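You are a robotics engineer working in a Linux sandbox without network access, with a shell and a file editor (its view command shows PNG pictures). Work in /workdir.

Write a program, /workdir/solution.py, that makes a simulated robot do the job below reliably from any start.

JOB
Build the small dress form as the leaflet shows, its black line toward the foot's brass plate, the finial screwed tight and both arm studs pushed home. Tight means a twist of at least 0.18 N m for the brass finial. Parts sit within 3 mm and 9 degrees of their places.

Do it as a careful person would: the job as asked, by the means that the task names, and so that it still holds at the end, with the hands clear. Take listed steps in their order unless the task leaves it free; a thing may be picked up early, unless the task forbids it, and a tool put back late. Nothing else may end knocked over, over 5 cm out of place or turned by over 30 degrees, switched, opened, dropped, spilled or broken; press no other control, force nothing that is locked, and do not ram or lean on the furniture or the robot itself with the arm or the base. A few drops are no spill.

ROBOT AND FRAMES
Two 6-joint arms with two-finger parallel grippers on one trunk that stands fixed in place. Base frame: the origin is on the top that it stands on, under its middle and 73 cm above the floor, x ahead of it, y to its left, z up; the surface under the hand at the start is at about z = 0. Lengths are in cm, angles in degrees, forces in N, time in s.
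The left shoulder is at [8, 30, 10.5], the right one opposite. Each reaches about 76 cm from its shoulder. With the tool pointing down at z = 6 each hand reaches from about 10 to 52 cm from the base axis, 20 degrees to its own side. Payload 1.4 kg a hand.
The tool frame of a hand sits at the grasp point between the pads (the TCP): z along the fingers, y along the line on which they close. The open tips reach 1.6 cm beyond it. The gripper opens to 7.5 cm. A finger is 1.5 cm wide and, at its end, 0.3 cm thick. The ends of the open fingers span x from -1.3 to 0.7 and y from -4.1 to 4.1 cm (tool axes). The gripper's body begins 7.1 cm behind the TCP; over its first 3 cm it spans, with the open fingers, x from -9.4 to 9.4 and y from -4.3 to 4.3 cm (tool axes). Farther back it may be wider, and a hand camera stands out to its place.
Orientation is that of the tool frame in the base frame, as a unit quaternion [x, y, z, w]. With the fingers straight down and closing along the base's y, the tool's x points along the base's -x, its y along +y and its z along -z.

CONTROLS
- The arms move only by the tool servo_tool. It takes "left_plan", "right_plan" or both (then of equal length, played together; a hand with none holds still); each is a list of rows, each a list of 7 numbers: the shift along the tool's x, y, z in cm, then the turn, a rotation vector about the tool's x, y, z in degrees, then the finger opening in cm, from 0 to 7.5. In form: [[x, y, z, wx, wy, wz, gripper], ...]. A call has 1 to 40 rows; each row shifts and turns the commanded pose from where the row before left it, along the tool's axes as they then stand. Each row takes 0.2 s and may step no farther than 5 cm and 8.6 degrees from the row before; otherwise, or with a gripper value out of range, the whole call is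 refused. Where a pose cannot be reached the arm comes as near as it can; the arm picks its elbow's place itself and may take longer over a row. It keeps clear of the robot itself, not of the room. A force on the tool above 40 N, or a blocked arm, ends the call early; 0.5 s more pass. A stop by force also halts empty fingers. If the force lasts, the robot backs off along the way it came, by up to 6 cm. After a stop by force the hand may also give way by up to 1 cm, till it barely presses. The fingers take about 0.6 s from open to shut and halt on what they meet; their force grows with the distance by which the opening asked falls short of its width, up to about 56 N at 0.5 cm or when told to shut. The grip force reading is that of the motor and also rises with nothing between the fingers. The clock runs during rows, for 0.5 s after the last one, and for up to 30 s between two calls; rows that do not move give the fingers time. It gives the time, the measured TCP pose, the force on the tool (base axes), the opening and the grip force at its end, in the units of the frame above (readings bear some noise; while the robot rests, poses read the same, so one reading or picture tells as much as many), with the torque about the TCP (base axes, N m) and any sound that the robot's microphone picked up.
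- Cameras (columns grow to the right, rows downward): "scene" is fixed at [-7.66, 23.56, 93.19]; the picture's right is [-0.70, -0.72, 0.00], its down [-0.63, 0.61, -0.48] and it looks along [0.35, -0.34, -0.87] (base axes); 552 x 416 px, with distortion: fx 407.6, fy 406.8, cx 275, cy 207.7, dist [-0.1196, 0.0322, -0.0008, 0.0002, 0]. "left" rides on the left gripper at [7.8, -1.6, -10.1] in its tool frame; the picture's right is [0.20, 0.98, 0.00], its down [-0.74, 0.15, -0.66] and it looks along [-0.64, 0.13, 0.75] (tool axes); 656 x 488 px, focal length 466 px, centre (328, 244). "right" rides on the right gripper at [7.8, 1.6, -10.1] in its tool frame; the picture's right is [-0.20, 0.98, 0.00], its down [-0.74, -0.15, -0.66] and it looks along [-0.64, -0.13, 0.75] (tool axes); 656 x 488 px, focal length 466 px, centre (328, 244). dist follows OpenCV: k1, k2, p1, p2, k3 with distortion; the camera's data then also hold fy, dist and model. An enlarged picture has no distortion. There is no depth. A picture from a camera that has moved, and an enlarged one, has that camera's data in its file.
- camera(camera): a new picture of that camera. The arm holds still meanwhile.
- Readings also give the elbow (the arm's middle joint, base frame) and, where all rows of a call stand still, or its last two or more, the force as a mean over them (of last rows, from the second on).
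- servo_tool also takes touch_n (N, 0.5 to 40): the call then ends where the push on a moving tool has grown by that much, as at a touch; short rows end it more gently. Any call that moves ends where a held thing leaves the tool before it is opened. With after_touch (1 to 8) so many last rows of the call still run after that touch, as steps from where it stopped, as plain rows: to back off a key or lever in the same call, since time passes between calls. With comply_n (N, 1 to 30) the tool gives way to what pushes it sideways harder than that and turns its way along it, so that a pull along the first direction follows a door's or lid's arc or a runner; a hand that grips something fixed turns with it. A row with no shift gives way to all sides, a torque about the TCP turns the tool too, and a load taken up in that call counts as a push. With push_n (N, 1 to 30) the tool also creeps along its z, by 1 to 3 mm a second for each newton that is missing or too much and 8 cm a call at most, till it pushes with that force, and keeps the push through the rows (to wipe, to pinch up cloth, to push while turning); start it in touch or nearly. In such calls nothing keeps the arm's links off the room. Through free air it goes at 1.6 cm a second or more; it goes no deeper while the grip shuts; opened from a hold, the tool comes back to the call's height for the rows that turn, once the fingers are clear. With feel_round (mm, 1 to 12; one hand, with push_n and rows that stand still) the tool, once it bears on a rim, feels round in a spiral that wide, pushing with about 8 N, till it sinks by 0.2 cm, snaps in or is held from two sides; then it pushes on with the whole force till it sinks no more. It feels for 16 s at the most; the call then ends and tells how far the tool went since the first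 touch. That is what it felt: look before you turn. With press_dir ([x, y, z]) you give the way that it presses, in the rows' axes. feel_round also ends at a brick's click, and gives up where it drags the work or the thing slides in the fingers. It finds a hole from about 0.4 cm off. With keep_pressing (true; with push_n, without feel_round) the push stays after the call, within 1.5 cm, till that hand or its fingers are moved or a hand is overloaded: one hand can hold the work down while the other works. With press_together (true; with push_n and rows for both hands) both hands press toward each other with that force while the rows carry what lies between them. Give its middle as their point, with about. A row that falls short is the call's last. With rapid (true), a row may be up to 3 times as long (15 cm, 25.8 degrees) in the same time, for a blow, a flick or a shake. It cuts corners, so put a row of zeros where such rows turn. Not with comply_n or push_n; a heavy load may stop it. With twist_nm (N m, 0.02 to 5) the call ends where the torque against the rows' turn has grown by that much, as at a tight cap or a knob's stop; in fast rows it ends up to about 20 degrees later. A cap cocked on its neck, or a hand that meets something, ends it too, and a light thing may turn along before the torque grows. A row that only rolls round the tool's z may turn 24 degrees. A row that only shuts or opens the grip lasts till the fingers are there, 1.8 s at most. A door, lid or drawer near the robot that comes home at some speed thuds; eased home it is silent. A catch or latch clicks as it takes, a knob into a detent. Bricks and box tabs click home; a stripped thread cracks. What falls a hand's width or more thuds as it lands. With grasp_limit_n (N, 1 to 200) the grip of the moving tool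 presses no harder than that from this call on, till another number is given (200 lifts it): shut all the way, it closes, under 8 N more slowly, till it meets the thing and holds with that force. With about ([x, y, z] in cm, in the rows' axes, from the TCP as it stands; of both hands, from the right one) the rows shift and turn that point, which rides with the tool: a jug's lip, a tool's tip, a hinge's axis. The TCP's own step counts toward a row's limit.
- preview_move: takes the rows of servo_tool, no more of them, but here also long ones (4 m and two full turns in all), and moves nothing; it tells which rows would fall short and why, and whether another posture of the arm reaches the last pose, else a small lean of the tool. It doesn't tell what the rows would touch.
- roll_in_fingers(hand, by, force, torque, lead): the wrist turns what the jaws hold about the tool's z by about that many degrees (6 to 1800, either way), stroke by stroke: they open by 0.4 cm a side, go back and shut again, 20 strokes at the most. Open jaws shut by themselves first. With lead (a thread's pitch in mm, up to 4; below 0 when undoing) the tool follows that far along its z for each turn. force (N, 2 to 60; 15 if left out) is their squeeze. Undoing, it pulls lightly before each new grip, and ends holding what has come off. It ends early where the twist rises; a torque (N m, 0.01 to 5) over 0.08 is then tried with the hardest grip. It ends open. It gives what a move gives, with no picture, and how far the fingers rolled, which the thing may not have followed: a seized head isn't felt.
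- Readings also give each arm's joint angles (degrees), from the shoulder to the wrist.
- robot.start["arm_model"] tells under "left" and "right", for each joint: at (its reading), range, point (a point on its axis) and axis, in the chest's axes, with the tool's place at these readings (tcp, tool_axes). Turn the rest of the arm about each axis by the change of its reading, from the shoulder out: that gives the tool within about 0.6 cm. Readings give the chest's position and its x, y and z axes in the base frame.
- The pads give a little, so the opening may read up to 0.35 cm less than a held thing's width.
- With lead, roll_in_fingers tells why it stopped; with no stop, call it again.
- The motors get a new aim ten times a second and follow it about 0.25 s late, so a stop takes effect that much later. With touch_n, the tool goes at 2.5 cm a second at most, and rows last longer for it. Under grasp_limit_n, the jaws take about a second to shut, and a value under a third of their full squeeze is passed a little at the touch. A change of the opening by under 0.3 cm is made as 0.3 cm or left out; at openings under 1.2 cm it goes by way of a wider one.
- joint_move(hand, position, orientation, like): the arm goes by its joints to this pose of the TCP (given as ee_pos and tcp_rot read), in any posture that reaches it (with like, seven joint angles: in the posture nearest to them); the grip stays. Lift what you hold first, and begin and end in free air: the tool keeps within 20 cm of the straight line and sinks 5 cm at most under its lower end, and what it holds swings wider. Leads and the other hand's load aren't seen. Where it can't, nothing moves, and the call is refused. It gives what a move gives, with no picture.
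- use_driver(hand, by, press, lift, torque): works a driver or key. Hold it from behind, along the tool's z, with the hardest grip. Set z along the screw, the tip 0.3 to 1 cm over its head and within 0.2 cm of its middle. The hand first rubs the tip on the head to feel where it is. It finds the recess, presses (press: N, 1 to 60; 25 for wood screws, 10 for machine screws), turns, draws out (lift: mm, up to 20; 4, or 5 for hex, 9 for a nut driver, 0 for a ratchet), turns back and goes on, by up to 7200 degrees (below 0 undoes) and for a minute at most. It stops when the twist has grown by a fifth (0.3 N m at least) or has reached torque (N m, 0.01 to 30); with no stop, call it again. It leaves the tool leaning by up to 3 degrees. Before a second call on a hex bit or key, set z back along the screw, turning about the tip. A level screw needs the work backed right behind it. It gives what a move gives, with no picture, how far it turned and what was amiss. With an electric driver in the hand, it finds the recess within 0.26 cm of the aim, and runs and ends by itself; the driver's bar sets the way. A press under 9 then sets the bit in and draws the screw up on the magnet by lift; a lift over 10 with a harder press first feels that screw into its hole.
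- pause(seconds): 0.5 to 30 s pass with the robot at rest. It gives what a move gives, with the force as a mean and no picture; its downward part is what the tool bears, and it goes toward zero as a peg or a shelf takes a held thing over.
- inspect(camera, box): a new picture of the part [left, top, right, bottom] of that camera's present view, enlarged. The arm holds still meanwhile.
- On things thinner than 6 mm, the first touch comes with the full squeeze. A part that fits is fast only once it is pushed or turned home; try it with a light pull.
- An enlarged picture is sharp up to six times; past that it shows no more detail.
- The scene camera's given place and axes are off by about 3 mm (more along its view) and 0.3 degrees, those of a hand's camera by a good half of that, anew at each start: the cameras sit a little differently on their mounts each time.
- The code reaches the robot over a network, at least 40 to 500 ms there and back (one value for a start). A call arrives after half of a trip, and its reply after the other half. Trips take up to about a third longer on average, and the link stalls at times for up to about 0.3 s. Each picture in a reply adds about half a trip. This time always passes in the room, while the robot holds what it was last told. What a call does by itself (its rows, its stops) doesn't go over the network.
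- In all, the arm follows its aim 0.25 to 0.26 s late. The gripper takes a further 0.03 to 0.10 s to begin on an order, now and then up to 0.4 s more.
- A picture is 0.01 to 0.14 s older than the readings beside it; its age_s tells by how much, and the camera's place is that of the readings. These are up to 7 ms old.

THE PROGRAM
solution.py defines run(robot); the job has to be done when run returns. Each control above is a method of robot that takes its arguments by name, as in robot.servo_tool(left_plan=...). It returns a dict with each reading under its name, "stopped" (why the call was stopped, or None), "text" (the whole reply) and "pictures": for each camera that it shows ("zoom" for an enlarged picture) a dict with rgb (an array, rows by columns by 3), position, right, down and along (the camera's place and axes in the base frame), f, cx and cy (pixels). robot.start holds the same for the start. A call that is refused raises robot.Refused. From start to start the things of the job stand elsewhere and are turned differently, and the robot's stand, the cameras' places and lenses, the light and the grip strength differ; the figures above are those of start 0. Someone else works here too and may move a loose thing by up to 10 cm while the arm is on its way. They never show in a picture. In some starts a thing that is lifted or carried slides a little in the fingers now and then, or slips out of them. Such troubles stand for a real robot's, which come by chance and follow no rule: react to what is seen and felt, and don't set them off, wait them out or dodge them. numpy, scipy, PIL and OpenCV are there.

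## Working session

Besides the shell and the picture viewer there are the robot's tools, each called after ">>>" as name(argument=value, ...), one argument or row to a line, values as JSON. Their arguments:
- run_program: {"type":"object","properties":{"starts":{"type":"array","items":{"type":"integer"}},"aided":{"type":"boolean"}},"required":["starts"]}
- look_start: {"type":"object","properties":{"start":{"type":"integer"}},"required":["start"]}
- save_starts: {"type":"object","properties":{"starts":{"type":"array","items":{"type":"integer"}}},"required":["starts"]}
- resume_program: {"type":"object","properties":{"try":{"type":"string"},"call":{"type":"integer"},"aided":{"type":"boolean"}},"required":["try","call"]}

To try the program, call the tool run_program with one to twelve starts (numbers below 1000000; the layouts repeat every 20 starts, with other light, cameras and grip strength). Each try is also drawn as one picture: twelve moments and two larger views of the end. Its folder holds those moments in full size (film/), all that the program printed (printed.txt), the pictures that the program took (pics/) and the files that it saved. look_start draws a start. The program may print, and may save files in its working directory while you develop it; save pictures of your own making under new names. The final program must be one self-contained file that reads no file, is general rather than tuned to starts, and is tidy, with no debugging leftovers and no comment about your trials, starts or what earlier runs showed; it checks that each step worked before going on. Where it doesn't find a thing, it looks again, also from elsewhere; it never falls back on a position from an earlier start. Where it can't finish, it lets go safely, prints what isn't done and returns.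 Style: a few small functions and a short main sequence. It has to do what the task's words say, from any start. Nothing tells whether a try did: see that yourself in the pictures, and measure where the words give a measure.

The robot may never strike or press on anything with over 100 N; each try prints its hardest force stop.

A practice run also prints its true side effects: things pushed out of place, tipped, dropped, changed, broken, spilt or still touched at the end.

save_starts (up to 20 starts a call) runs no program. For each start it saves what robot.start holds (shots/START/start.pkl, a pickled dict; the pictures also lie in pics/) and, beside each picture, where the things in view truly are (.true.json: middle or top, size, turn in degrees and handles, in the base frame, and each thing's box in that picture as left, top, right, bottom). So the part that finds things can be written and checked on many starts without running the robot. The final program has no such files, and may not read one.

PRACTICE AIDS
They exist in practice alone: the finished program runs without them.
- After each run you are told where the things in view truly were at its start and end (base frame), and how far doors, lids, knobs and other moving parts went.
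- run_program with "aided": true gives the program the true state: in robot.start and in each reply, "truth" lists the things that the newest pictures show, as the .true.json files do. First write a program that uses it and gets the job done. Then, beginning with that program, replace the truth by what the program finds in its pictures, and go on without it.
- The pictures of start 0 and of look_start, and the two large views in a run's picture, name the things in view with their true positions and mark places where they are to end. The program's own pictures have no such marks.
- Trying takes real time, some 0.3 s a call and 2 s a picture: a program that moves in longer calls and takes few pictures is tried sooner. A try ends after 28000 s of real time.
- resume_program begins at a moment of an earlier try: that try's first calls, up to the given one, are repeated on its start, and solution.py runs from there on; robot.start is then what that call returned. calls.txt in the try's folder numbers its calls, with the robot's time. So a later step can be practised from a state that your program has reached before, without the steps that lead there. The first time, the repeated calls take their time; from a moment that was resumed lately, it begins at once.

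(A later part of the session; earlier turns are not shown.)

```bash
cd /workdir && cat src/survey.py src/hand.py src/plan.py
```

```text
# ---------------------------------------------------------------- looking round

def clear_in(view, points):
    """Whether a view shows the table all round each point."""
    around = points[:, None] + [(x, y, 0) for x in (-3, 0, 3) for y in (-3, 0, 3)]
    return view.shows(around.reshape(-1, 3)).reshape(-1, 9).all(1)


class Search:
    """Looks for things, each given with what rides on it; meanwhile the arms keep off the places not yet seen."""

    def __init__(self, cell, groups, likely=TABLE_CELLS):
        self.cell, self.groups, self.seen, self.unseen = cell, groups, [], likely
        self.meshes = {**MESHES, **{name: joined(group) for name, group in groups.items()}}

    @property
    def missing(self):
        return [name for name in self.groups if name not in self.cell.places]

    def forget(self, names):
        for member in [member for name in names for member in self.groups[name]]:
            self.cell.places.pop(member, None)

    def enter(self, view, names, seen):
        """Add a view's sightings to those so far, and give each thing the best one that no other has claimed."""
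        places = self.cell.places
        self.forget(names)
        for name, found in sightings(view, places, self.meshes):
            if found.score > 0.48 and unit(view.eye - found.pose[:3, 3])[2] > 0.42:
                seen.append((name, found))
                dev_log("seen", name, found.score, found.pose[:3, 3], quiet=True)  #dev
        for name, found in sorted(seen, key=lambda item: -item[1].score):
            if name in names and name not in places and free_space(places, found.pose[:3, 3]) > 0.5:
                place = upright(found.pose[:3, 3], heading_of(found.pose))
                places.update({member: place @ at for member, at in self.groups[name].items()})

    def cross_off(self, done):
        self.unseen = self.unseen[~done & (free_space(self.cell.places, self.unseen) > 1)]
        roomy = (free_space(self.cell.places, self.unseen) > 4) & (free_space({}, self.unseen) > 12)
        tops = np.where(roomy & any("column" in self.groups[name] for name in self.missing), 26, 3)
        for arm in self.cell.arms:
            arm.hazards = np.c_[self.unseen[:, :2], tops] if self.missing else []

    def from_above(self):
        shown = self.cell.scene.shows(self.unseen)
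        if shown.any():
            self.enter(self.cell.overview(self.unseen[shown]), self.groups, self.seen)
        self.cross_off(clear_in(self.cell.scene, self.unseen))

    def from_above_again(self, rounds=3):
        for _ in range(rounds):
            if self.missing:
                for arm in self.cell.arms:
                    stand_aside(arm, self.cell.scene.eye, self.unseen[~self.cell.scene.shows(self.unseen)])
                self.from_above()

    def from_hands(self, looks=24):
        for look in range(looks):
            if not self.missing:
                return
            arm = self.cell.arms[look // 2 % 2]
            rest(arm.other)
            tools = viewpoints(arm)
            covered = in_frame(arm, tools, self.unseen, steep=0.55)
            if not covered.any():
                self.unseen = self.unseen if look % 4 else TABLE_CELLS
                continue
            among = cdist(self.unseen, [place[:3, 3] for place in self.cell.places.values()]).min(1)
            best = (covered @ (np.exp(-among / 15) / (1 + 4 * self.cell.scene.shows(self.unseen)))).argmax()
            arm.travel(tools[best])
            arm.jaws(7.5)
            self.enter(arm.look(), self.missing, [])
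            dev_log("hand search", arm.hand, len(self.unseen), covered[best].sum(), self.missing)  #dev
            self.cross_off(covered[best])
        if self.missing:
            raise Trouble("cannot find: " + ", ".join(self.missing))


def survey(cell):
    """Find everything and calibrate both arms."""
    leaflet = find_leaflet(cell.scene)
    if leaflet.score < 0.5:
        raise Trouble("cannot find the leaflet")
    cell.places["leaflet"] = leaflet.pose
    hunt = Search(cell, {name: {name: np.eye(4), **(RACKED if name == "holder" else {})} for name in TINTS})
    hunt.from_above()
    for arm in cell.arms:
        arm.anchor()
        rise(arm)
    hunt.from_above_again()
    dev_log("missing", hunt.missing)  #dev
    for arm in cell.arms:
        rest(arm.other)
        calibrate(arm)
    hunt.from_hands()
    corners = [place[:2, 3] for place in cell.places.values()] + [base[:2] for base in BASE.values()]
    cell.top = cv2.convexHull(np.array(corners, "f4"))


def company(places, name):
    """The things that sit together with this one on the holder or the foot, each as it sits on the first."""
    group = [name]
    for carrier in ("holder", "foot"):
        if carrier in places:
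            riders = [other for other in places if np.hypot(*(places[other] - places[carrier])[:2, 3]) < 5.8
                      and (places[other] - places[carrier])[2, 3] > 0.6]
            group = [carrier, *riders] if name in (carrier, *riders) else group
    return {member: inv(places[group[0]]) @ places[member] for member in group}


def find_again(cell, name):
    """Look for a thing that has left its place, nearby first."""
    group = company(cell.places, name)
    name = next(iter(group))
    near = TABLE_CELLS[cdist(TABLE_CELLS[:, :2], [cell.places[name][:2, 3]])[:, 0] < 16]
    hunt = Search(cell, {name: group}, near)
    for arm in cell.arms:
        stand_aside(arm, cell.scene.eye, near)
    hunt.forget([name])
    hunt.from_above()
    hunt.from_hands()
    dev_log("found again", name, cell.places[name][:3, 3])  #dev


# ---------------------------------------------------------------- taking and setting down

WEIGHTS = {"foot": 11.5, "column": 3.0, "hip": 0.8, "finial": 0.8}
NEAR = (0.8, 0.8, 0.2, 0.6, 0.6, 4)
IN_HAND = (0.5, 0.5, 0.3, 1.5, 1.5, 1.5)
Grip = namedtuple("Grip", "arm grasp opening cost")


class Lost(Trouble):
    """A thing is not where it was believed to be."""

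    def __init__(self, name):
        super().__init__(f"the {name} is not where it was")
        self.name = name


def up(height):
    return pose(np.multiply.outer(height, [0, 0, 1]))


def backed(tool, distance=6.0):
    return tool @ up(-distance)


def nearby(view, place, turns=(0,), depths=(0, -0.8, 0.8)):
    """Guesses round a pose: nearer, farther and turned."""
    ray = (place[:3, 3] - view.eye) / np.linalg.norm(place[:3, 3] - view.eye)
    return [nudge(place, place[:3, 3], np.r_[depth * ray * [1, 1, 0], 0, 0, by]) for depth in depths for by in turns]


def locate(arm, name):
    """Measure a thing's place with the hand's camera, together with what it sits on or carries."""
    view, group = arm.look(), company(arm.places, name)
    name = next(iter(group))
    before = arm.places[name]
    found = fit([view], joined(group), nearby(view, before, (0,) if name in ROUND else (0, -8, 8)), 2, NEAR, group)
    dev_fit(view, name, found, joined(group), group)  #dev
    dev_log("locate", NF[0], name, found.score, found.seen, found.pose[:3, 3] - before[:3, 3], rotvec(found.pose @ inv(before)), quiet=True)  #dev
    if found.score + 0.1 * (name in DIM_EDGED) < 0.45:
        raise Lost(name)
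    level = pose(found.pose[:3, 3], rot(2, rotvec(found.pose @ inv(before))[2]) @ before[:3, :3])
    arm.places.update({member: level @ at for member, at in group.items()})
    return view


def check_hold(arm):
    """Measure how the load sits in the fingers."""
    if arm.width < 0.5:
        raise Lost(arm.held)
    view = arm.look()
    tool = arm.tool_at(view.q)
    found = fit([view], MESHES[arm.held], nearby(view, tool @ arm.hold, depths=(0, -0.4, 0.4)), 1, IN_HAND, (arm.held,))
    dev_fit(view, arm.held, found)  #dev
    dev_log("hold", NF[0], arm.held, found.score, found.seen, arm.width, found.pose[:3, 3] - (tool @ arm.hold)[:3, 3], rotvec(found.pose @ inv(tool @ arm.hold)), quiet=True)  #dev
    if found.score > 0.4:
        arm.hold = inv(tool) @ found.pose


def take(grip, name, lift=6.0):
    arm = grip.arm
    rest(arm.other)
    arm.jaws(grip.opening)
    arm.travel(backed(arm.places[name] @ grip.grasp))
    locate(arm, name)
    tool = arm.places[name] @ grip.grasp
    arm.settle(backed(tool, 3), backed(tool, 1.5), 0.35)
    arm.settle(backed(tool, 1.5), tool, 0.18)
    dev_log("at", (inv(tool) @ arm.tool)[:3, 3], rotvec(inv(tool) @ arm.tool), arm.bias, quiet=True)  #dev
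    arm.jaws(0)
    dev_log("shut", name, arm.width, quiet=True)  #dev
    arm.held, arm.hold, arm.weight = name, inv(arm.tool) @ arm.places.pop(name), WEIGHTS.get(name, 0.3)
    arm.hold[1, 3] = inv(grip.grasp)[1, 3]
    arm.force[2] = -arm.weight
    arm.go((up(1) @ tool, 0, 4), (up(lift) @ tool, 0, 5))
    check_hold(arm)


def let_go(arm, opening, place):
    arm.go((arm.aim, (0, 0, -arm.weight), 2))
    arm.jaws(opening)
    arm.places[arm.held] = place
    arm.force[2] += arm.weight
    arm.held, arm.weight = None, 0.0


def set_down(grip, place):
    arm, name = grip.arm, grip.arm.held
    tool = place @ inv(arm.hold)
    arm.travel(up(6) @ tool)
    arm.go((up(1.5) @ tool, 0, 4))
    arm.trim()
    arm.go((tool, 0, 4), (up(-0.1) @ tool, (0, 0, -arm.weight - 1), 3))
    let_go(arm, grip.opening, upright((arm.tool @ arm.hold)[:3, 3], heading_of(arm.tool @ arm.hold)))
    arm.go((backed(tool), 0, 5))
    locate(arm, name)


def vantage(arms, name, point, awkward=lambda sights: 0, keep_off=()):
    """Take a hand's camera to where it sees a point on a thing; returns that arm, or None if there is no such place.

    awkward rates the directions of sight; keep_off holds tool poses that the other arm is going to take."""
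    azimuth, dip, roll, distance = RANDOM.uniform((0, 10, 0, 20), (360, 60, 360, 40), (8000, 4)).T
    sights = rot(2, azimuth) @ rot(1, 90 + dip)
    cameras = pose(point - sights[:, :, 2] * distance[:, None], sights @ rot(2, roll) @ rot(0, -14))
    options, group = [], company(arms[0].places, name)
    for arm in arms:
        q, reach = arm.joints(cameras @ inv(arm.mount))
        cost = awkward(sights[:, :, 2]) + np.abs(dip - 32) / 20 + distance / 12 + np.abs(q - arm.posture).max(1) / 200
        options += [(cost[k], arm, q[k], cameras[k]) for k in np.flatnonzero((reach > 8) & (cost < 10))]
    for _, arm, q, camera in sorted(options, key=lambda option: option[0])[:400]:
        middles, radii = arm.balls(q, 7.5)
        others = [arm.other.balls(arm.other.joints(tool)[0]) for tool in keep_off]
        if (all((cdist(middles, other) - sizes - radii[:, None]).min() > 7 for other, sizes in others)
                and arm.room(q[None], 7.5, alone=True)[0] > 3
                and not behind_things(arm.places, camera[:3, 3], point[None], group)[0]):
            if not keep_off:
                rest(arm.other)
            arm.travel(arm.tool_at(q))
            arm.jaws(7.5)
            dev_log("vantage", arm.hand, name, camera[:3, 3] - point, q, quiet=True)  #dev
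            return arm
    return None


def watch(arm, point, worker, later=()):
    """Put an arm's camera where it looks across the working hand's line of sight."""
    along = unit(point - (worker @ arm.other.mount)[:3, 3])
    leaning = [nudge(worker, point, np.array([0, 0, 0, x, y, 0])) for x in (-10, 10) for y in (-10, 10)]
    if not vantage([arm], "foot", point, lambda sights: 3 * np.abs(sights @ along), [*leaning, *later]):
        raise Trouble(f"the {arm.hand} hand finds no place to watch from")


def find_line(cell, name):
    """Look at a slice's long side until it is clear where its black line is; returns whether it is."""
    for _ in range(4):
        place = cell.places[name]
        arm = vantage(cell.arms, name, place[:3, 3] + [0, 0, 1], lambda sights: 14 * (1 - np.abs(sights @ place[:3, 1]))**2)
        if not arm:
            break
        view = locate(arm, name)
        place = cell.places[name]
        turned = place @ pose([0, 2 * BLOCKS[name][0][1], 0], rot(2, 180))
        front_shows = apply(inv(place), view.eye)[0, 1] < 0
        vote = line_vote(view, name, place) if front_shows else -line_vote(view, name, turned)
        dev_log("line", name, front_shows, vote, OPT[-1:] and OPT[-1][0][0], quiet=vote > 0)  #dev
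        if vote > 0:
            return True
        if vote < 0:
            cell.places[name] = turned
    return False


def triangulate(views, places, point):
    """How some things have moved together, from several views, each trusted across its line of sight to a point."""
    mesh, guess = joined({name: pose(-point) @ place for name, place in places.items()}), pose(point)
    stiffness, pull = np.diag(1 / np.square(IN_HAND)), np.zeros(6)
    for whole in views:
        view = copy(whole)
        view.blocked = lambda eye, points, skip: whole.blocked(eye, points, skip) | (cdist(points, [point])[:, 0] > 8)
        found = fit([view], mesh, nearby(view, guess, depths=(0, -0.7, 0.7)), 1.6, IN_HAND, places)
        step = np.r_[found.pose[:3, 3] - point, rotvec(found.pose)]
        dev_fit(view, next(iter(places)), found, mesh, places)  #dev
        dev_log("  tri", NF[0], next(iter(places)), found.score, found.seen, step, quiet=True)  #dev
        if found.score > 0.36:
            along = np.outer(*[unit(point - view.eye)] * 2)
            trust = block_diag((np.eye(3) - along) / 0.05**2 + along / 0.5**2, (np.eye(3) - along) / 2**2 + along / 0.6**2)
            stiffness, pull = stiffness + trust, pull + trust @ step
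    if not pull.any():
        raise Lost(next(iter(places)))
    return nudge(np.eye(4), point, np.linalg.solve(stiffness, pull))


def stack(places):
    """The column with what is on it, or the bare foot."""
    return {name: places[name] for name in list(company(places, "foot"))[1:] or ["foot"]}


def line_up(arm, mouth):
    """Measure the load and the form with both hands' cameras; returns where a mouth on the form really is."""
    views, load = [arm.look(), arm.other.look()], arm.tool @ arm.hold
    arm.hold = inv(arm.tool) @ triangulate(views, {arm.held: load}, load[:3, 3]) @ load
    return triangulate(views, stack(arm.places), mouth[:3, 3]) @ mouth


# ---------------------------------------------------------------- choosing grips and spots

GRIP_HEIGHTS = {"foot": 3.4, "stem": 2.6, "finial": 2.4, "hip": 2.2, "bust": 2.1, "rib": 2.2, "hem plate": 1.72,
                "neck plate": 1.72}


def grasp_of(name, heading, tilt, lean=0, behind=0.0, height=None):
    """A tool pose in a thing's frame, with the pads across its middle or some way behind that."""
    height = height or GRIP_HEIGHTS.get(name, 1.9) + (BLOCKS[name][0][3] + 1) * abs(np.sin(np.radians(lean)))
    back = rot(2, heading)[:, 0] * (behind + np.sin(np.radians(tilt)))
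    return tool_pose([0, BLOCKS[name][0][1], height] - back, heading, tilt, lean)


def headings_of(name):
    return range(0, 360, 30 if name in ROUND else 180 if name in SLICES else 90)


def opening_for(name):
    return 6.0 if name == "foot" else min(2 * BLOCKS[name][0][3] + 2.5, 7.5)


def table_grips(cell, name):
    slants = [(tilt, 0) for tilt in (0, 20, 40, -25)]
    if name in SLICES:
        slants += [(tilt, lean) for tilt in (0, 35) for lean in (-16, -8, 8, 16)]
    return [Grip(arm, grasp_of(name, heading, tilt, lean), opening_for(name), 1 + abs(tilt) / 100 + abs(lean) / 6)
            for arm in cell.arms for heading in headings_of(name) for tilt, lean in slants]


def strain(arm, tools, opening, skip, least=0.3):
    """How awkward each row of tool poses is; infinite where one is out of reach or meets something."""
    q, reach = arm.joints(tools)
    reach, room = reach.min(1), np.zeros(len(tools))
    good = reach > 4
    if good.any():
        room[good] = arm.room(q[good].reshape(-1, 6), opening, skip, low=True, alone=True).reshape(good.sum(), -1).min(1)
    return np.where(room > least, (1 - reach / 15).clip(0) + (1 - room / 1.5).clip(0), np.inf)


def grip_cost(grip, name, places):
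    tools = places @ grip.grasp
    stages = np.stack([tools, backed(tools, 3), backed(tools), up(6) @ tools], 1)
    return grip.cost + strain(grip.arm, stages, grip.opening, (name,))


def free_spots(cell, name, count=250):
    """Places for a thing on the part of the table that the things themselves stood on."""
    spots = np.c_[RANDOM.uniform((12, -50), (50, 50), (4000, 2)), np.zeros(4000)]
    spots = spots[[cv2.pointPolygonTest(cell.top, tuple(spot[:2]), True) > 3 for spot in spots]]
    spots = spots[free_space(cell.places, spots, (name,)) > BLOCKS[name][0][2] + 1.5][:count]
    return upright(spots, RANDOM.uniform(0, 360, len(spots)))


def next_move(cell, name, spots, ends):
    """The grip and spot that begin the easiest way over the table to a spot with a low end cost.

    The first spot is where the thing stands; None means that it had best stay there."""
    if ends[0] < ends.min() + 1:
        return None
    grips = table_grips(cell, name)
    costs, remaining = np.array([grip_cost(grip, name, spots) for grip in grips]) / 2, ends
    for _ in range(4):
        onward = (costs + remaining)[:, 1:]
        remaining = np.minimum(ends, (costs + onward.min(1, keepdims=True)).min(0))
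    if np.isinf(remaining[0]):
        raise Trouble(f"no way to take the {name}")
    best = (costs[:, 0] + onward.min(1)).argmin()
    dev_log("move", name, grips[best].arm.hand, grips[best].cost, remaining[0], ends[0], spots[1 + onward[best].argmin()][:2, 3], quiet=True)  #dev
    return (grips[best], spots[1 + onward[best].argmin()]) if remaining[0] < ends[0] else None


def bring(cell, name, end_cost, targets=()):
    """Hand a thing over the table until its place has a low end cost."""
    for _ in range(6):
        spots = np.array([cell.places[name], *targets, *free_spots(cell, name)])
        move = next_move(cell, name, spots, end_cost(spots))
        if move is None:
            return
        take(move[0], name)
        set_down(*move)
    raise Trouble(f"the {name} does not get to a good place")
```

```bash
cd /workdir && cat src/job.py src/stud.py src/dv.py src/x13.py src/x14.py src/x15.py tools/sim.py tools/off.py tools/b.sh; cat /tmp/t.py
```

```text
# ---------------------------------------------------------------- fitting parts together

SWUNG = ("hem plate", "hip", "waist")
SWING = up(1.2) @ pose(rotation=rot(1, -11)) @ up(-1.2)


def mate(arm, mouth, inward, side, lean=(10, 9), begin=(0.5, 0.4), play=0.0, push=3.5, shove=2.0):
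    """Start a square peg in its slot: lean one corner in, slide it into the slot's corner and straighten.

    inward is 1 when the arm holds the peg and -1 when it holds the slot; play is how far the other part gives."""
    corner = inward * np.array(side)
    leaning = np.multiply(lean, [-side[1], side[0]])

    def leg(slide, share, height, down, across=(0, 0), twist=0.0, rows=3):
        tool = mouth @ pose([*(slide * corner), height], turn([*(share * leaning), twist])) @ inv(arm.hold)
        force = mouth[:3, :3] @ [*(shove * corner * across), -push * down]
        return tool, np.r_[force, np.cross(tool[:3, :3] @ arm.hold[:3, 3], force) / 100], rows

    near, far = -np.array(begin), play + 0.3
    arm.settle(leg(near, 1, 2 - inward / 2, 0)[0], leg(near, 1, 1.15 - 0.55 * inward, 0)[0])
    for legs in ([leg(near, 1, 0, 0, rows=5), leg(near, 1, 0, 1, rows=2)],
                 [leg(far, 1, -0.1, 1, (0.7, 0.7), rows=8)],
                 [leg(far, 1, -0.2, 1, (1, 0), 3), leg(far, 1, -0.3, 1, (0, 1), -3), leg(far, 1, -0.3, 1, (0.4, 0.4))],
                 [leg(play, 0.4, -0.4, 1, (0.3, 0.3), 2), leg(play / 2, 0, -0.7, 1, twist=-2), leg(0, 0, -1.4, 1)]):
        arm.go(*legs)
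        dev_log("  mate", (inv(mouth) @ arm.tool @ arm.hold)[:3, 3], rotvec(inv(mouth) @ arm.tool @ arm.hold), quiet=True)  #dev
    return -(inv(mouth) @ arm.tool @ arm.hold)[2, 3]


def join(arm, mouth, inward, **how):
    """Line the load up with a thing's mouth and start it there, trying each corner in turn."""
    hover = mouth @ up(2 - inward / 2) @ inv(arm.hold)
    arm.travel(up(1.5) @ hover)
    watch(arm.other, mouth[:3, 3] + [0, 0, 1], hover)
    sides = np.array([(1, 1), (-1, -1), (1, -1), (-1, 1)])
    leaning = pose([0, 0, 1], turn(11 * np.c_[-sides[:, 1], sides[:, 0], np.zeros(4)]))
    reach = arm.joints(mouth @ leaning @ inv(arm.hold))[1]
    dev_log("join", arm.held, reach, quiet=True)  #dev
    sides = sides[np.argsort(-reach)][:max((reach > 6).sum(), 1)]
    for attempt in range(10):
        arm.go((hover, 0, 5))
        found = line_up(arm, mouth)
        started = mate(arm, found, inward, sides[attempt % len(sides)], **how) > 0.7
        if arm.held == "neck plate":
            found = line_up(arm, mouth)
            started = (found - arm.tool @ arm.hold)[2, 3] > 0.27
            dev_log("plate depth", (found - arm.tool @ arm.hold)[2, 3], quiet=True)  #dev
        if started:
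            dev_log("joined", arm.held, attempt, quiet=True)  #dev
            return found
    raise Trouble(f"the {arm.held} does not go on")


def swing_back(arm):
    """Let the threaded part pivot in a light grip, so that the gripper's body will pass beside the column."""
    arm.jaws(0, 10)
    arm.go((arm.aim @ SWING, 0, 8))
    arm.hold = inv(SWING) @ arm.hold


def lower(arm, seat, push=3.0):
    """Slide the load down to its seat, rocking it where it binds."""
    before = np.inf
    for attempt in range(12):
        height = (arm.tool @ arm.hold - seat)[2, 3]
        dev_log("  lower", (inv(seat) @ arm.tool @ arm.hold)[:3, 3], rotvec(inv(seat) @ arm.tool @ arm.hold), quiet=True)  #dev
        if height < 0.7 and before <= 4:
            return
        goal, rock = max(height - 4, 0), 2.5 * (height > before - 0.5)
        ways = [(rock, 0, 0), (0, rock, rock), (-rock, 0, 0), (0, -rock, -rock)] * bool(rock) + [(0, 0, 0)]
        force = (0, 0, -push if goal == 0 else -1)
        arm.go(*[(seat @ pose([0, 0, goal], turn(way)) @ inv(arm.hold), force, 3 if rock else 8) for way in ways])
        before = height
    raise Trouble(f"the {arm.held} does not slide down to its seat")


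def symmetries(name):
    step = 360 if name in LINED else 15 if name in ROUND else 180
    return pose(rotation=rot(2, np.arange(0, 360, step)))


def build_grips(cell, name, foot):
    """For each arm, the grips with which it can put a part on the form."""
    if name == "column":
        slants = [(tilt, 0, height) for tilt, height in ((58, 4.6), (58, 7), (66, 6.5), (66, 9), (76, 9), (76, 12))]
        stages, opening = [1.4, 3.4, 9], 4.5
    else:
        slants = [(55, 0, 3.3) if name == "stem" else (45, 0.15 if "plate" in name else 0.3, None)]
        stages, opening = [SEATS[name], (SEATS[name] + 26) / 2, 26, 29.5], opening_for(name)
    grips = []
    for arm in cell.arms:
        for rank, (tilt, behind, height) in enumerate(slants):
            grasps = np.array([grasp_of(name, heading, tilt, 0, behind, height) for heading in headings_of(name)])
            tools = foot @ up(np.array(stages)) @ grasps[:, None]
            if name in SWUNG:
                tools[:, :2] = tools[:, :2] @ SWING
            costs = strain(arm, np.concatenate([tools, backed(tools[:, :1], 4)], 1), opening, ("foot", *SEATS))
            grips += [Grip(arm, grasp, opening, 2 * cost + rank / 2) for grasp, cost in zip(grasps, costs)
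                      if cost < np.inf and (name not in ROUND or cost == costs.min())]
    return grips


def fetch(cell, name):
    """Take a part with a grip for building, after handing it over the table to where that is possible."""
    for arm in cell.arms:
        if arm.held == name:
            return arm
    turns, grips = symmetries(name), build_grips(cell, name, cell.places["foot"])

    def costs(spots):
        places = (spots[:, None] @ turns).reshape(-1, 4, 4)
        return np.array([grip_cost(grip, name, places).reshape(len(spots), -1) for grip in grips])

    for _ in range(2):
        sure = name not in LINED or find_line(cell, name)
        bring(cell, name, lambda spots: costs(spots).min((0, 2)))
        if sure:
            break
    else:
        raise Trouble(f"cannot make out the black line of the {name}")
    here = costs(cell.places[name][None])[:, 0]
    grip, by = np.unravel_index(here.argmin(), here.shape)
    cell.places[name] = cell.places[name] @ turns[by]
    take(grips[grip], name)
    checkpoint(cell, "took " + name)  #dev
    return grips[grip].arm


def thread(cell, name):
    arm, foot = fetch(cell, name), cell.places["foot"]
    begin = (0.35, 0.3) if name in ROUND else (0.3, 0.12)
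    mouth = join(arm, foot @ up(25.4), -1, lean=(9, 7), begin=begin, play=1.2, push=3, shove=1.2)
    seat = pose([*foot[:2, 3], mouth[2, 3] - 25.4 + SEATS[name]], foot[:3, :3])
    rest(arm.other)
    if name in SWUNG:
        lower(arm, up(21 - SEATS[name]) @ seat, 0)
        swing_back(arm)
    lower(arm, seat)
    let_go(arm, opening_for(name), foot @ up(SEATS[name]))
    arm.go((backed(arm.aim, 4), 0, 5))


def recover(cell, trouble):
    """Find what has been lost, so that the step can begin anew."""
    lost = [trouble.name] if isinstance(trouble, Lost) else []
    for arm in cell.arms:
        if arm.held and arm.width < 0.5:
            lost.append(arm.held)
            load = arm.tool @ arm.hold
            cell.places[arm.held] = upright(load[:3, 3], heading_of(load))
            arm.held, arm.weight = None, 0.0
    for name in dict.fromkeys(lost):
        if name in cell.places:
            find_again(cell, name)


def persist(cell, step, *names):
    for left in reversed(range(5)):
        try:
            return step(cell, *names)
        except Trouble as trouble:
            dev_log("TROUBLE", cell.left.reply["t"], trouble)  #dev
            if not left:
                raise
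            recover(cell, trouble)


# ---------------------------------------------------------------- the finial

def orbit_of(arm, place):
    """Grasps of the finial all round its axis, as far as the arm gets in one clockwise sweep."""
    radial = np.degrees(np.arctan2(*(place[:3, 3] - BASE[arm.hand])[1::-1])) - heading_of(place)
    grasps = np.array([grasp_of("finial", radial + by, 62, behind=-0.7, height=1.9) for by in range(70, -71, -5)])
    good = arm.fits(place @ grasps, spare=12, opening=5.5, skip=tuple(SEATS), alone=True)
    runs = np.split(np.arange(len(good)), np.flatnonzero(np.diff(good)) + 1)
    return grasps[max(runs, key=lambda run: good[run].sum())] if good.any() else grasps[:0]


def start_finial(cell):
    """Set the finial on the column's thread and give it the first turn."""
    arm, top = fetch(cell, "finial"), cell.places["foot"] @ up(26.7)

    def at(tip, height, by=0):
        return tip @ pose([0, 0, height], rot(2, by)) @ inv(arm.hold)

    turns = np.arange(-60, 61, 5)
    turns = turns[arm.joints(at(top, 1.3, turns))[1] > 8]
    arm.travel(at(top, 2.5))
    watch(arm.other, top[:3, 3], at(top, 0.8), at(top, 0, turns[[0, -1]]))
    for attempt in range(8):
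        arm.go((at(top, 0.8), 0, 5))
        tip = line_up(arm, top)
        arm.settle(at(tip, 1.3, turns[-1]), at(tip, 0.35, turns[-1]), 0.1)
        arm.go((at(tip, -0.3, turns[-1]), 0, 4), *[(at(tip, -0.4, by), (0, 0, -3.5), 2) for by in turns[::-1]])
        tip = line_up(arm, top)
        miss = (inv(tip) @ arm.tool @ arm.hold)[:3, 3]
        dev_log("finial on", miss, quiet=True)  #dev
        if miss[2] < -0.3 and np.hypot(*miss[:2]) < 0.3:
            let_go(arm, 5.5, top @ up(-0.5))
            arm.go((backed(arm.aim, 3), 0, 4))
            return
        arm.go((up(1.3) @ arm.aim, 0, 4))
    raise Trouble("the finial does not take the thread")


def tighten_finial(cell):
    """Screw the finial down stroke by stroke, until the twist is well above what the free thread took."""
    foot = cell.places["foot"]
    arm = max(cell.arms, key=lambda arm: len(orbit_of(arm, cell.places["finial"])))
    axis, grasps, idle = cell.places["finial"], orbit_of(arm, cell.places["finial"]), []
    rest(arm.other)
    arm.jaws(5.5)
    arm.travel(up(2) @ axis @ backed(grasps[len(grasps) // 2], 2))
    arm.go(*[(axis @ grasp, 0, 1) for grasp in grasps[len(grasps) // 2:]])
    for stroke in range(600 // len(grasps)):
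        views = [arm.look()]
        arm.go(*[(axis @ grasp, 0, 1) for grasp in grasps[::-1]])
        moved = triangulate([*views, arm.look()], {"finial": axis}, axis[:3, 3])
        axis = pose((moved @ axis)[:3, 3], foot[:3, :3])
        arm.settle(up(0.5) @ axis @ grasps[0], axis @ grasps[0], 0.3)
        arm.jaws(0)
        twists = []
        for part in np.array_split(grasps[1:], 4):
            arm.go(*[(axis @ grasp, 0, 1) for grasp in part], (axis @ part[-1], 0, 3))
            twists.append(arm.reply[arm.hand + "_moment"][2])
            gain = twists[-1] - (np.median(idle[:7], 0)[len(twists) - 1] if idle else 0.1)
            if gain > TIGHT:
                break
        idle.append(twists)
        dev_log("stroke", stroke, axis[:3, 3], np.array(twists), arm.width, quiet=True)  #dev
        arm.go((nudge(arm.aim, axis[:3, 3], np.array([0, 0, 0, 0, 0, 4.0 * (gain > TIGHT)])), 0, 2))
        arm.jaws(5.5)
        if gain > TIGHT:
            cell.places["finial"] = foot @ up(SEATS["finial"])
            arm.go((backed(arm.aim, 3), 0, 4))
            return
    raise Trouble("the finial does not come tight")


TIGHT = 0.29

# ---------------------------------------------------------------- the arm studs

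# A stud as it lies: the origin under its head, x along its pin and z up.
LYING = pose(rotation=np.array([[0, 0, -1], [0, -1, 0], [-1, 0, 0]]))
PIN = 1.6


def stud_grasp(heading, tilt):
    """A grasp of a stud's head with the fingers kept behind its underside."""
    tool = tool_pose([0, 0, 0], heading, tilt)
    outline = apply(tool, np.vstack([np.linspace((0.63, 0, 1.5), (0.74, 0, -1.35)),
                                     np.linspace((-0.45, 0, 1.5), (-2.72, 0, -1.35))]))
    height = -apply(tool, [0.1, 0, 1.5])[0, 2] - 0.1 - 0.6 * np.cos(np.radians(tilt))
    ahead = outline[outline[:, 2] + height < 1.1, 0].max()
    return LYING @ pose([-ahead - 0.2, 0, height]) @ tool


def stud_ways(cell, name, hole):
    """Grips that take a stud from the holder, each with the hole turned so that the grip reaches it; best first."""
    holes, ways = hole @ pose(rotation=rot(2, np.arange(0, 360, 10))), []
    for arm in cell.arms:
        for heading, tilt in ((0, 56), (0, 45), (0, 32), (180, -22), (180, -10), (180, 0), (180, 10)):
            grasp = stud_grasp(heading, tilt)
            tool, drawn = cell.places[name] @ up(np.array([0, 2.2])) @ grasp
            taking = strain(arm, np.array([[tool, backed(tool), drawn, up(5) @ drawn]]), 4.5, ("holder", *STUDS))[0]
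            if taking < np.inf:
                tools = holes[:, None] @ up(np.array([-1, 4.5])) @ grasp
                costs = (strain(arm, tools, 2.1, tuple(SEATS)) + strain(arm, backed(holes[:, None] @ grasp, np.array([0, 4])),
                                                                       3.5, ("shoulder", "bust", "column")))
                ways.append((Grip(arm, grasp, 4.5, taking + costs.min()), holes[costs.argmin()]))
    return sorted((way for way in ways if way[0].cost < np.inf), key=lambda way: way[0].cost)


def presser(stud):
    """The tool with its shut fingertips on a stud's head, and its wrist in line with the push."""
    return stud @ up(1.2) @ LYING @ tool_pose([0, 0, 0], 0, 98) @ pose([-0.1, 0, -1.55])
import pickle,time
from PIL import Image
np.set_printoptions(precision=2,suppress=True,linewidth=200)
NAMES={'black foot':'foot','turned stem':'stem','brass finial':'finial','dress form leaflet':'leaflet','parts holder':'holder'}
def tname(t): return NAMES.get(t['name'],t['name'].replace(' section',''))
def tpose(t):
    n=tname(t);return pose(t['centre'],rot(2,t['yaw']))@pose([0,.2 if n=='bust' else 0,-t['size'][2]/2])
def truths(r): return {tname(t):tpose(t) for t in r.get('truth',[]) if 'stud' not in t['name']}
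def tr(r,n): return [(t['centre'],t['yaw'],t['tilt']) for t in r.get('truth',[]) if tname(t)==n]
def extra(r): return [l for l in r['text'].split('\n') if not l.startswith(('left_','right_','chest','t:','left joints','right joints','stops so far'))]
def dev_reply(a):
    e=extra(a.reply)
    if e: print('   !',a.hand,a.reply.get('t'),e)
def proj(c,P):
    d=np.asarray(P,float)-c['position'];z=d@c['along'];x=d@c['right']/z;y=d@c['down']/z
    if 'dist' in c:
        k=c['dist'];r2=x*x+y*y;g=1+k[0]*r2+k[1]*r2*r2;x,y=x*g,y*g
    return np.stack([c['cx']+c['f']*x,c['cy']+c.get('fy',c['f'])*y],-1),z
def snap(robot,name,cam,box=None,**extra):
    r=robot.camera(camera=cam) if box is None else robot.inspect(camera=cam,box=[int(b) for b in box])
    p=r['pictures'][cam if box is None else 'zoom']
    Image.fromarray(p['rgb']).save(name+'.png')
    pickle.dump(dict(cam={k:v for k,v in p.items() if k!='rgb'},r={k:v for k,v in r.items() if k!='pictures'},**extra),open(name+'.pkl','wb'))
    return r
def mount0(h):
    s=1 if h=='right' else -1
    M=np.array([[-.2*s,.98,0],[-.74,-.15*s,-.66],[-.64,-.13*s,.755]]).T
    return pose([7.8,1.6*s,-10.1],Rotation.from_matrix(M).as_matrix())
def draw(view,items,im=None,skip=None):
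    im=view.rgb.copy() if im is None else im
    for mesh,P,col,*sk in items:
        pts=visible_outline(view,mesh,P,sk)[0]
        for u in view.project(pts): cv2.circle(im,tuple((u*16).round().astype(int)),14,col,-1,cv2.LINE_AA,4)
    return im
def label(im,s): cv2.putText(im,s,(4,22),0,0.7,(0,0,0),4);cv2.putText(im,s,(4,22),0,0.7,(255,255,0),2);return im
def dev_view(a,v): pass
def save_view(name,v,**extra):
    Image.fromarray(v.rgb).save(name+'.png',compress_level=1);pickle.dump(dict({k:x for k,x in v.__dict__.items() if k not in('rgb','blocked')},**extra),open(name+'.pkl','wb'))
def load_view(name):
    v=View.__new__(View);v.__dict__.update(pickle.load(open(name+'.pkl','rb')));v.rgb=np.array(Image.open(name+'.png').convert('RGB'));v.blocked=None;return v
OPT=[]
def dev_options(o): OPT.append(sorted(o,key=lambda x:-x[1].score))
def fmt(a): return f'{a:.2f}' if isinstance(a,(float,np.floating)) else str(a)
def dev_log(*a,quiet=False):
    s=' '.join(map(fmt,a));open('log.txt','a').write(s+'\n')
    if not quiet and a[0] not in('sight',' cost','mount'): print(s)
PV=["every row is in reach"]
def dev_preview(a,r):
    k=''.join(c for c in r['text'] if not c.isdigit())
    if k not in PV: PV.append(k);print('PREVIEW',{k:v for k,v in r.items() if k not in('truth',)})
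NF=[0]
def dev_fit(view,name,f,mesh=None,skip=None):
    NF[0]+=1;im=view.rgb.copy();pts=visible_outline(view,mesh or MESHES[name],f.pose,skip or (name,))[0]
    for u in view.project(pts): cv2.circle(im,tuple((u*16).round().astype(int)),12,(255,0,255),-1,cv2.LINE_AA,4)
    Image.fromarray(label(im[::-1,::-1].copy(),f'{NF[0]} {name} {f.score:.2f}')).save(f'f{NF[0]:03}.jpg',quality=88)
TRUE={};RAW={};CALLS=[0];STATE=None
class Spy:
    def __init__(s,robot): s.r=robot;s.start=robot.start;s.Refused=robot.Refused;s.note(robot.start)
    def note(s,r):
        TRUE.update(truths(r));RAW.update({tname(t):t for t in r.get('truth',[])})
    def __getattr__(s,k):
        def g(**kw):
            CALLS[0]+=1;r=getattr(s.r,k)(**kw);s.note(r);return r
        return g
KEEP=('errors','mount','given_mount','held','hold','weight','bias','force','command','posture','opening')
def checkpoint(c,tag):
    st=dict(calls=CALLS[0],cell={k:v for k,v in c.__dict__.items() if k not in('robot','left','right','arms','scene')},arms=[{k:getattr(a,k) for k in KEEP} for a in c.arms],reply={k:v for k,v in c.left.reply.items() if k!='pictures'})
    pickle.dump(st,open(f'ck_{tag.replace(" ","_")}.pkl','wb'));dev_log('CK',tag,CALLS[0],c.left.reply['t'],quiet=True)
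def start(robot):
    r=Spy(robot)
    if STATE is None: return Cell(r)
    import base64;st=pickle.loads(base64.b64decode(STATE));CALLS[0]=st['calls'];r.start=st['reply'];c=Cell(r)
    c.places.update(st['cell'].pop('places'));c.__dict__.update(st['cell'])
    for a,d in zip(c.arms,st['arms']): a.__dict__.update(d)
    return c
def truly(c,*names,cams=('scene','right','left')):
    o={}
    for cam in cams:
        for t in c.robot.camera(camera=cam).get('truth',[]):
            if tname(t) in names: o.setdefault(tname(t),(t['centre'],t['yaw'],t['tilt']))
        if len(o)==len(names): break
    return o
def run(robot):
    c=start(robot);survey(c);checkpoint(c,'survey')
    goal=upright((26,1,0),78+180*(abs(wrap(heading_of(c.places['foot'])-78))>90))
    def ends(s): d,a=gap(goal,s);return np.where((d<1.5)&(a<5),0,np.inf)
    bring(c,'foot',ends,[goal]);checkpoint(c,'foot')
    print(truly(c,'foot'),c.places['foot'][:3,3],heading_of(c.places['foot']))
def peek(arm,name,tool):
    h=heading_of(tool@pose(rotation=rot(1,180)));p=arm.places[name][:3,3]*[1,1,0]+[0,0,3]
    T=np.array([backed(tool_pose(p,h+dh,t),d) for t in(40,30,20) for d in(8,11,14) for dh in(0,15,-15)]);arm.travel(T[np.argmax(arm.fits(T,room=1.5))]);locate(arm,name)
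def run(robot):
    c=start(robot);G=column_grips(c);feet=c.places['foot']@pose(rotation=rot(2,[0,180]))
    C=np.array([grip_cost(g,'column',c.places['column'][None])+column_cost(g,feet) for g in G]);i,j=np.unravel_index(C.argmin(),C.shape);g=G[i];a=g.arm
    print(a.hand,i%6,i//6%4,j,C.min());rest(a.other);a.jaws(7.5)
    peek(a,'foot',feet[j]@g.grasp);peek(a,'column',c.places['column']@g.grasp)
    take(g,'column');mouth=c.places['foot']@pose([0,0,3.38],rot(2,180*j));a.travel(mouth@up(4)@inv(a.hold));c.mouth=mouth;checkpoint(c,'above')
    for k in range(10):
        e=np.r_[RANDOM.normal(size=2)*.1,0]*(k>1);d=mate(a,mouth@pose(e),1,side=(1,1) if k%2 else(-1,-1));dev_log(k,e,d,truly(c,'column'))
        a.go((mouth@up(2)@inv(a.hold),0,5));check_hold(a)
def run(robot):
    c=start(robot);a=c.right;F=c.places['foot']
    def say(t):
        T=truly(c,'finial','neck plate','foot',cams=('scene','right'));f=T.get('finial');dev_log(t,'lag',rotvec(a.tool@inv(a.aim))[2],'M',a.reply['right_moment'][2],a.reply['right_grasp_force'],a.width,f and (f[0][2],f[1],f[2]),T.get('neck plate',[0,0])[1],T.get('foot',[0,0])[1]);return f and f[1]
    H=np.arange(30,-76,-5);G=np.array([grasp_of('finial',h,62,behind=-.7,height=1.9) for h in H]);P=c.places['finial']
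    def orbit(P,G,F=0,n=1): a.go(*[(P@g,F,n) for g in G])
    orbit(P,G[9:])
    for s in range(2):
        v=a.look();orbit(P,G[::-1]);p=c.places['finial'];M=triangulate([v,a.look()],{'finial':p},p[:3,3]);P=pose((M@p)[:3,3],F[:3,:3])
        a.settle(up(.6)@P@G[0],P@G[0],.2);a.jaws(0)
        for k in range(1,21,2): orbit(P,G[k:k+2],n=2);say(k)
        a.jaws(5.5)
exec(open('/workdir/tools/off.py').read())
os.makedirs('/tmp/simwd',exist_ok=True)
class Kin:
    class Refused(Exception): pass
    def __init__(s):
        s.T={h:forward(h,np.array([25 if h=='left' else -25,-50,120,10,0,0.])) for h in BASE};s.w=dict(left=7.5,right=7.5);s.t=0;s.start=s.reply();s.cell=None
    def reply(s):
        r=dict(stopped=None,text='',t=round(s.t))
        for h,T in s.T.items(): r.update({h+'_ee_pos':T[:3,3],h+'_tcp_rot':Rotation.from_matrix(T[:3,:3]).as_quat(),h+'_grip_width':s.w[h]})
        return r
    def preview_move(s,**k): return dict(text='every row is in reach')
    def servo_tool(s,**k):
        for h in BASE:
            for r in k.get(h+'_plan',[]): s.T[h]=s.T[h]@pose(r[:3],turn(r[3:6]));s.t+=.2;s.w[h]=r[6] or (s.w[h] if getattr(s.cell,h).held else s.w[h]-2.3)
        s.t+=1;return s.reply()
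    def joint_move(s,**k): return s.reply()
def locate(arm,name): pass
def check_hold(arm): pass
def dev_preview(*a): pass
LOG=[]
def dev_log(*a,quiet=False): LOG.append(' '.join(map(fmt,a)))
def simcell(T):
    c=Cell.__new__(Cell);c.robot=Kin();c.robot.cell=c;c.places=dict(T)
    if 'holder' in T: c.places.update({n:T['holder']@a for n,a in RACKED.items()})
    c.left,c.right=c.arms=[Arm(c.robot,h,c.places) for h in('left','right')];c.left.other,c.right.other=c.right,c.left
    for a in c.arms: a.mount=mount0(a.hand)
    c.top=cv2.convexHull(np.array([p[:2,3] for p in T.values()]+[b[:2] for b in BASE.values()],'f4'));return c
def dev_reply(a): pass
def line_up(arm,name,mouth): return mouth
def checkpoint(c,tag): pass
def simck(path,s=5):
    st=pickle.load(open(path,'rb'));c=simcell(layout(s));c.places.clear();c.places.update(st['cell'].pop('places'));c.__dict__.update(st['cell'])
    for a,d in zip(c.arms,st['arms']): a.__dict__.update(d);c.robot.T[a.hand]=a.command;a.reply=st['reply']
    return c
class FV: eye=np.zeros(3)
def locate(arm,name):
    v=FV();v.eye=(arm.tool@arm.mount)[:3,3];return v
def line_vote(view,name,place): return 1 if place is SIMC[-1].places[name] else -1
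SIMC=[];_sc=simcell
def simcell(T): SIMC.append(_sc(T));return SIMC[-1]
exec(open('/workdir/tools/d2.py').read())
class Fake:
    class Refused(Exception): pass
    def __init__(s,reply): s.start=reply
def offcell(v):
    c=Cell.__new__(Cell);c.robot=Fake(v.reply);c.places={}
    c.left,c.right=c.arms=[Arm(c.robot,h,c.places) for h in('left','right')];c.left.other,c.right.other=c.right,c.left
    v.blocked=c.blocked;c.scene=v;return c
def setview(c,v):
    for a in c.arms: a.reply=v.reply
    v.blocked=c.blocked
S18=[21,22,23,24,25,26,27,28,30,31,32,35]
def closeup(v,n,P,size=330,half=None,text=None,mesh=None):
    pts,al,_=visible_outline(v,mesh or MESHES[n],P,(n,));u=v.project(pts);m=(u.min(0)+u.max(0))/2;h=half or np.ptp(u,axis=0).max()*.6;z=size/2/h
    im=cv2.warpAffine(v.rgb,np.c_[z*np.eye(2),size/2-z*m],(size,size),flags=cv2.INTER_CUBIC)
    e=Edges(v,pts,1,45);cl=e.nearest(e.project(pts),e.normals(pts,al),max(.04,.7/e.scale))[1]
    for p,c_ in zip((u-m)*z+size/2,cl): cv2.circle(im,tuple((p*16).round().astype(int)),12,(0,255,0) if c_>.35 else (255,0,0),-1,cv2.LINE_AA,4)
    return label(im,text or n)
def handviews(s,h):
    ds=[load(f[:-4]) for f in sorted(glob.glob(f'runs/016_start{s}/{h}??.pkl'))]
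    rep={}
    for k in('left','right'):
        T=forward(k,np.array([25 if k=='left' else -25,-50,120,10,0,0.]));rep.update({k+'_ee_pos':T[:3,3],k+'_tcp_rot':Rotation.from_matrix(T[:3,:3]).as_quat(),k+'_grip_width':7.5})
    v=View(ds[0]['cam']);v.reply=rep;c=offcell(v);a=getattr(c,h);c.places.update(ds[0]['places']);V=[]
    for d in ds:
        T=d['read'];a.reply=dict(rep,**{h+'_ee_pos':T[:3,3],h+'_tcp_rot':Rotation.from_matrix(T[:3,:3]).as_quat()})
        c.robot.camera=lambda camera:dict(pictures={h:d['cam']});V.append(a.look())
    return c,a,V
def layout(s):
    T={}
    for f in glob.glob(f'shots/{s}/pics/*.true.json'):
        j=json.load(open(f));T.update(truths(dict(truth=j if isinstance(j,list) else j['things'])))
    for f in glob.glob(f'runs/018_start{s+20}/m?.pkl'): T={**pickle.load(open(f,'rb'))['truth'],**T}
    for f in glob.glob(f'runs/016_start{s}/left00.pkl'): T={**pickle.load(open(f,'rb'))['places'],**T}
    if 'leaflet' not in T: T['leaflet']=upright((61.7,-17.1 if s==16 else -10.1,0),-89)
    return T
#!/bin/bash
# usage: b.sh xN [checkpoint.pkl]
cd /workdir; f=""; for m in kin shapes see arm world find calib survey hand plan job stud; do [ -f src/$m.py ] && f="$f src/$m.py"; done
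cat $f src/dv.py src/$1.py > solution.py
[ -n "$2" ] && echo "STATE='$(base64 -w0 $2)'" >> solution.py && python3 -c "import pickle;print('call',pickle.load(open('$2','rb'))['calls'])"
python3 -c "import ast;ast.parse(open('solution.py').read())"
exec(open('/workdir/tools/sim.py').read())
c=simck('runs/033_start5/ck_snug.pkl')
for k,h in enumerate(STUD_HOLES):
    H=c.places['shoulder']@h;print('hole',H[:3,3],[(a.hand,a.joints(presser(H))[0].round(),a.joints(presser(H))[1].round()) for a in c.arms])
    for n in STUDS:
        t=time.time();W=stud_ways(c,n,H);print(n,c.places[n][:3,3],round(time.time()-t,2))
        for g,hh in W: print('  ',g.arm.hand,round(g.cost,2),g.grasp[2,[0,2]],g.arm.joints(hh@g.grasp)[0].round())
```

```bash
cd /workdir && ls start0/pics v | head -60 && ls runs | tail -12 && ls runs/033_start5 | head -20
```

```text
start0/pics:
000_left.json
000_left.png
000_right.json
000_right.png
000_scene.json
000_scene.png

v:
a.png
all.png
b.png
m.png
m1.png
m2.png
023_start5
024_start5
025_start5
026_start5
027_start5
028_start5
029_start5
030_start5
031_start5
032_start5
033_start5
034_start5
calls.txt
ck_snug.pkl
f001.jpg
f002.jpg
f003.jpg
f004.jpg
f005.jpg
f006.jpg
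f007.jpg
f008.jpg
f009.jpg
f010.jpg
f011.jpg
f012.jpg
f013.jpg
f014.jpg
f015.jpg
f016.jpg
f017.jpg
f018.jpg
```

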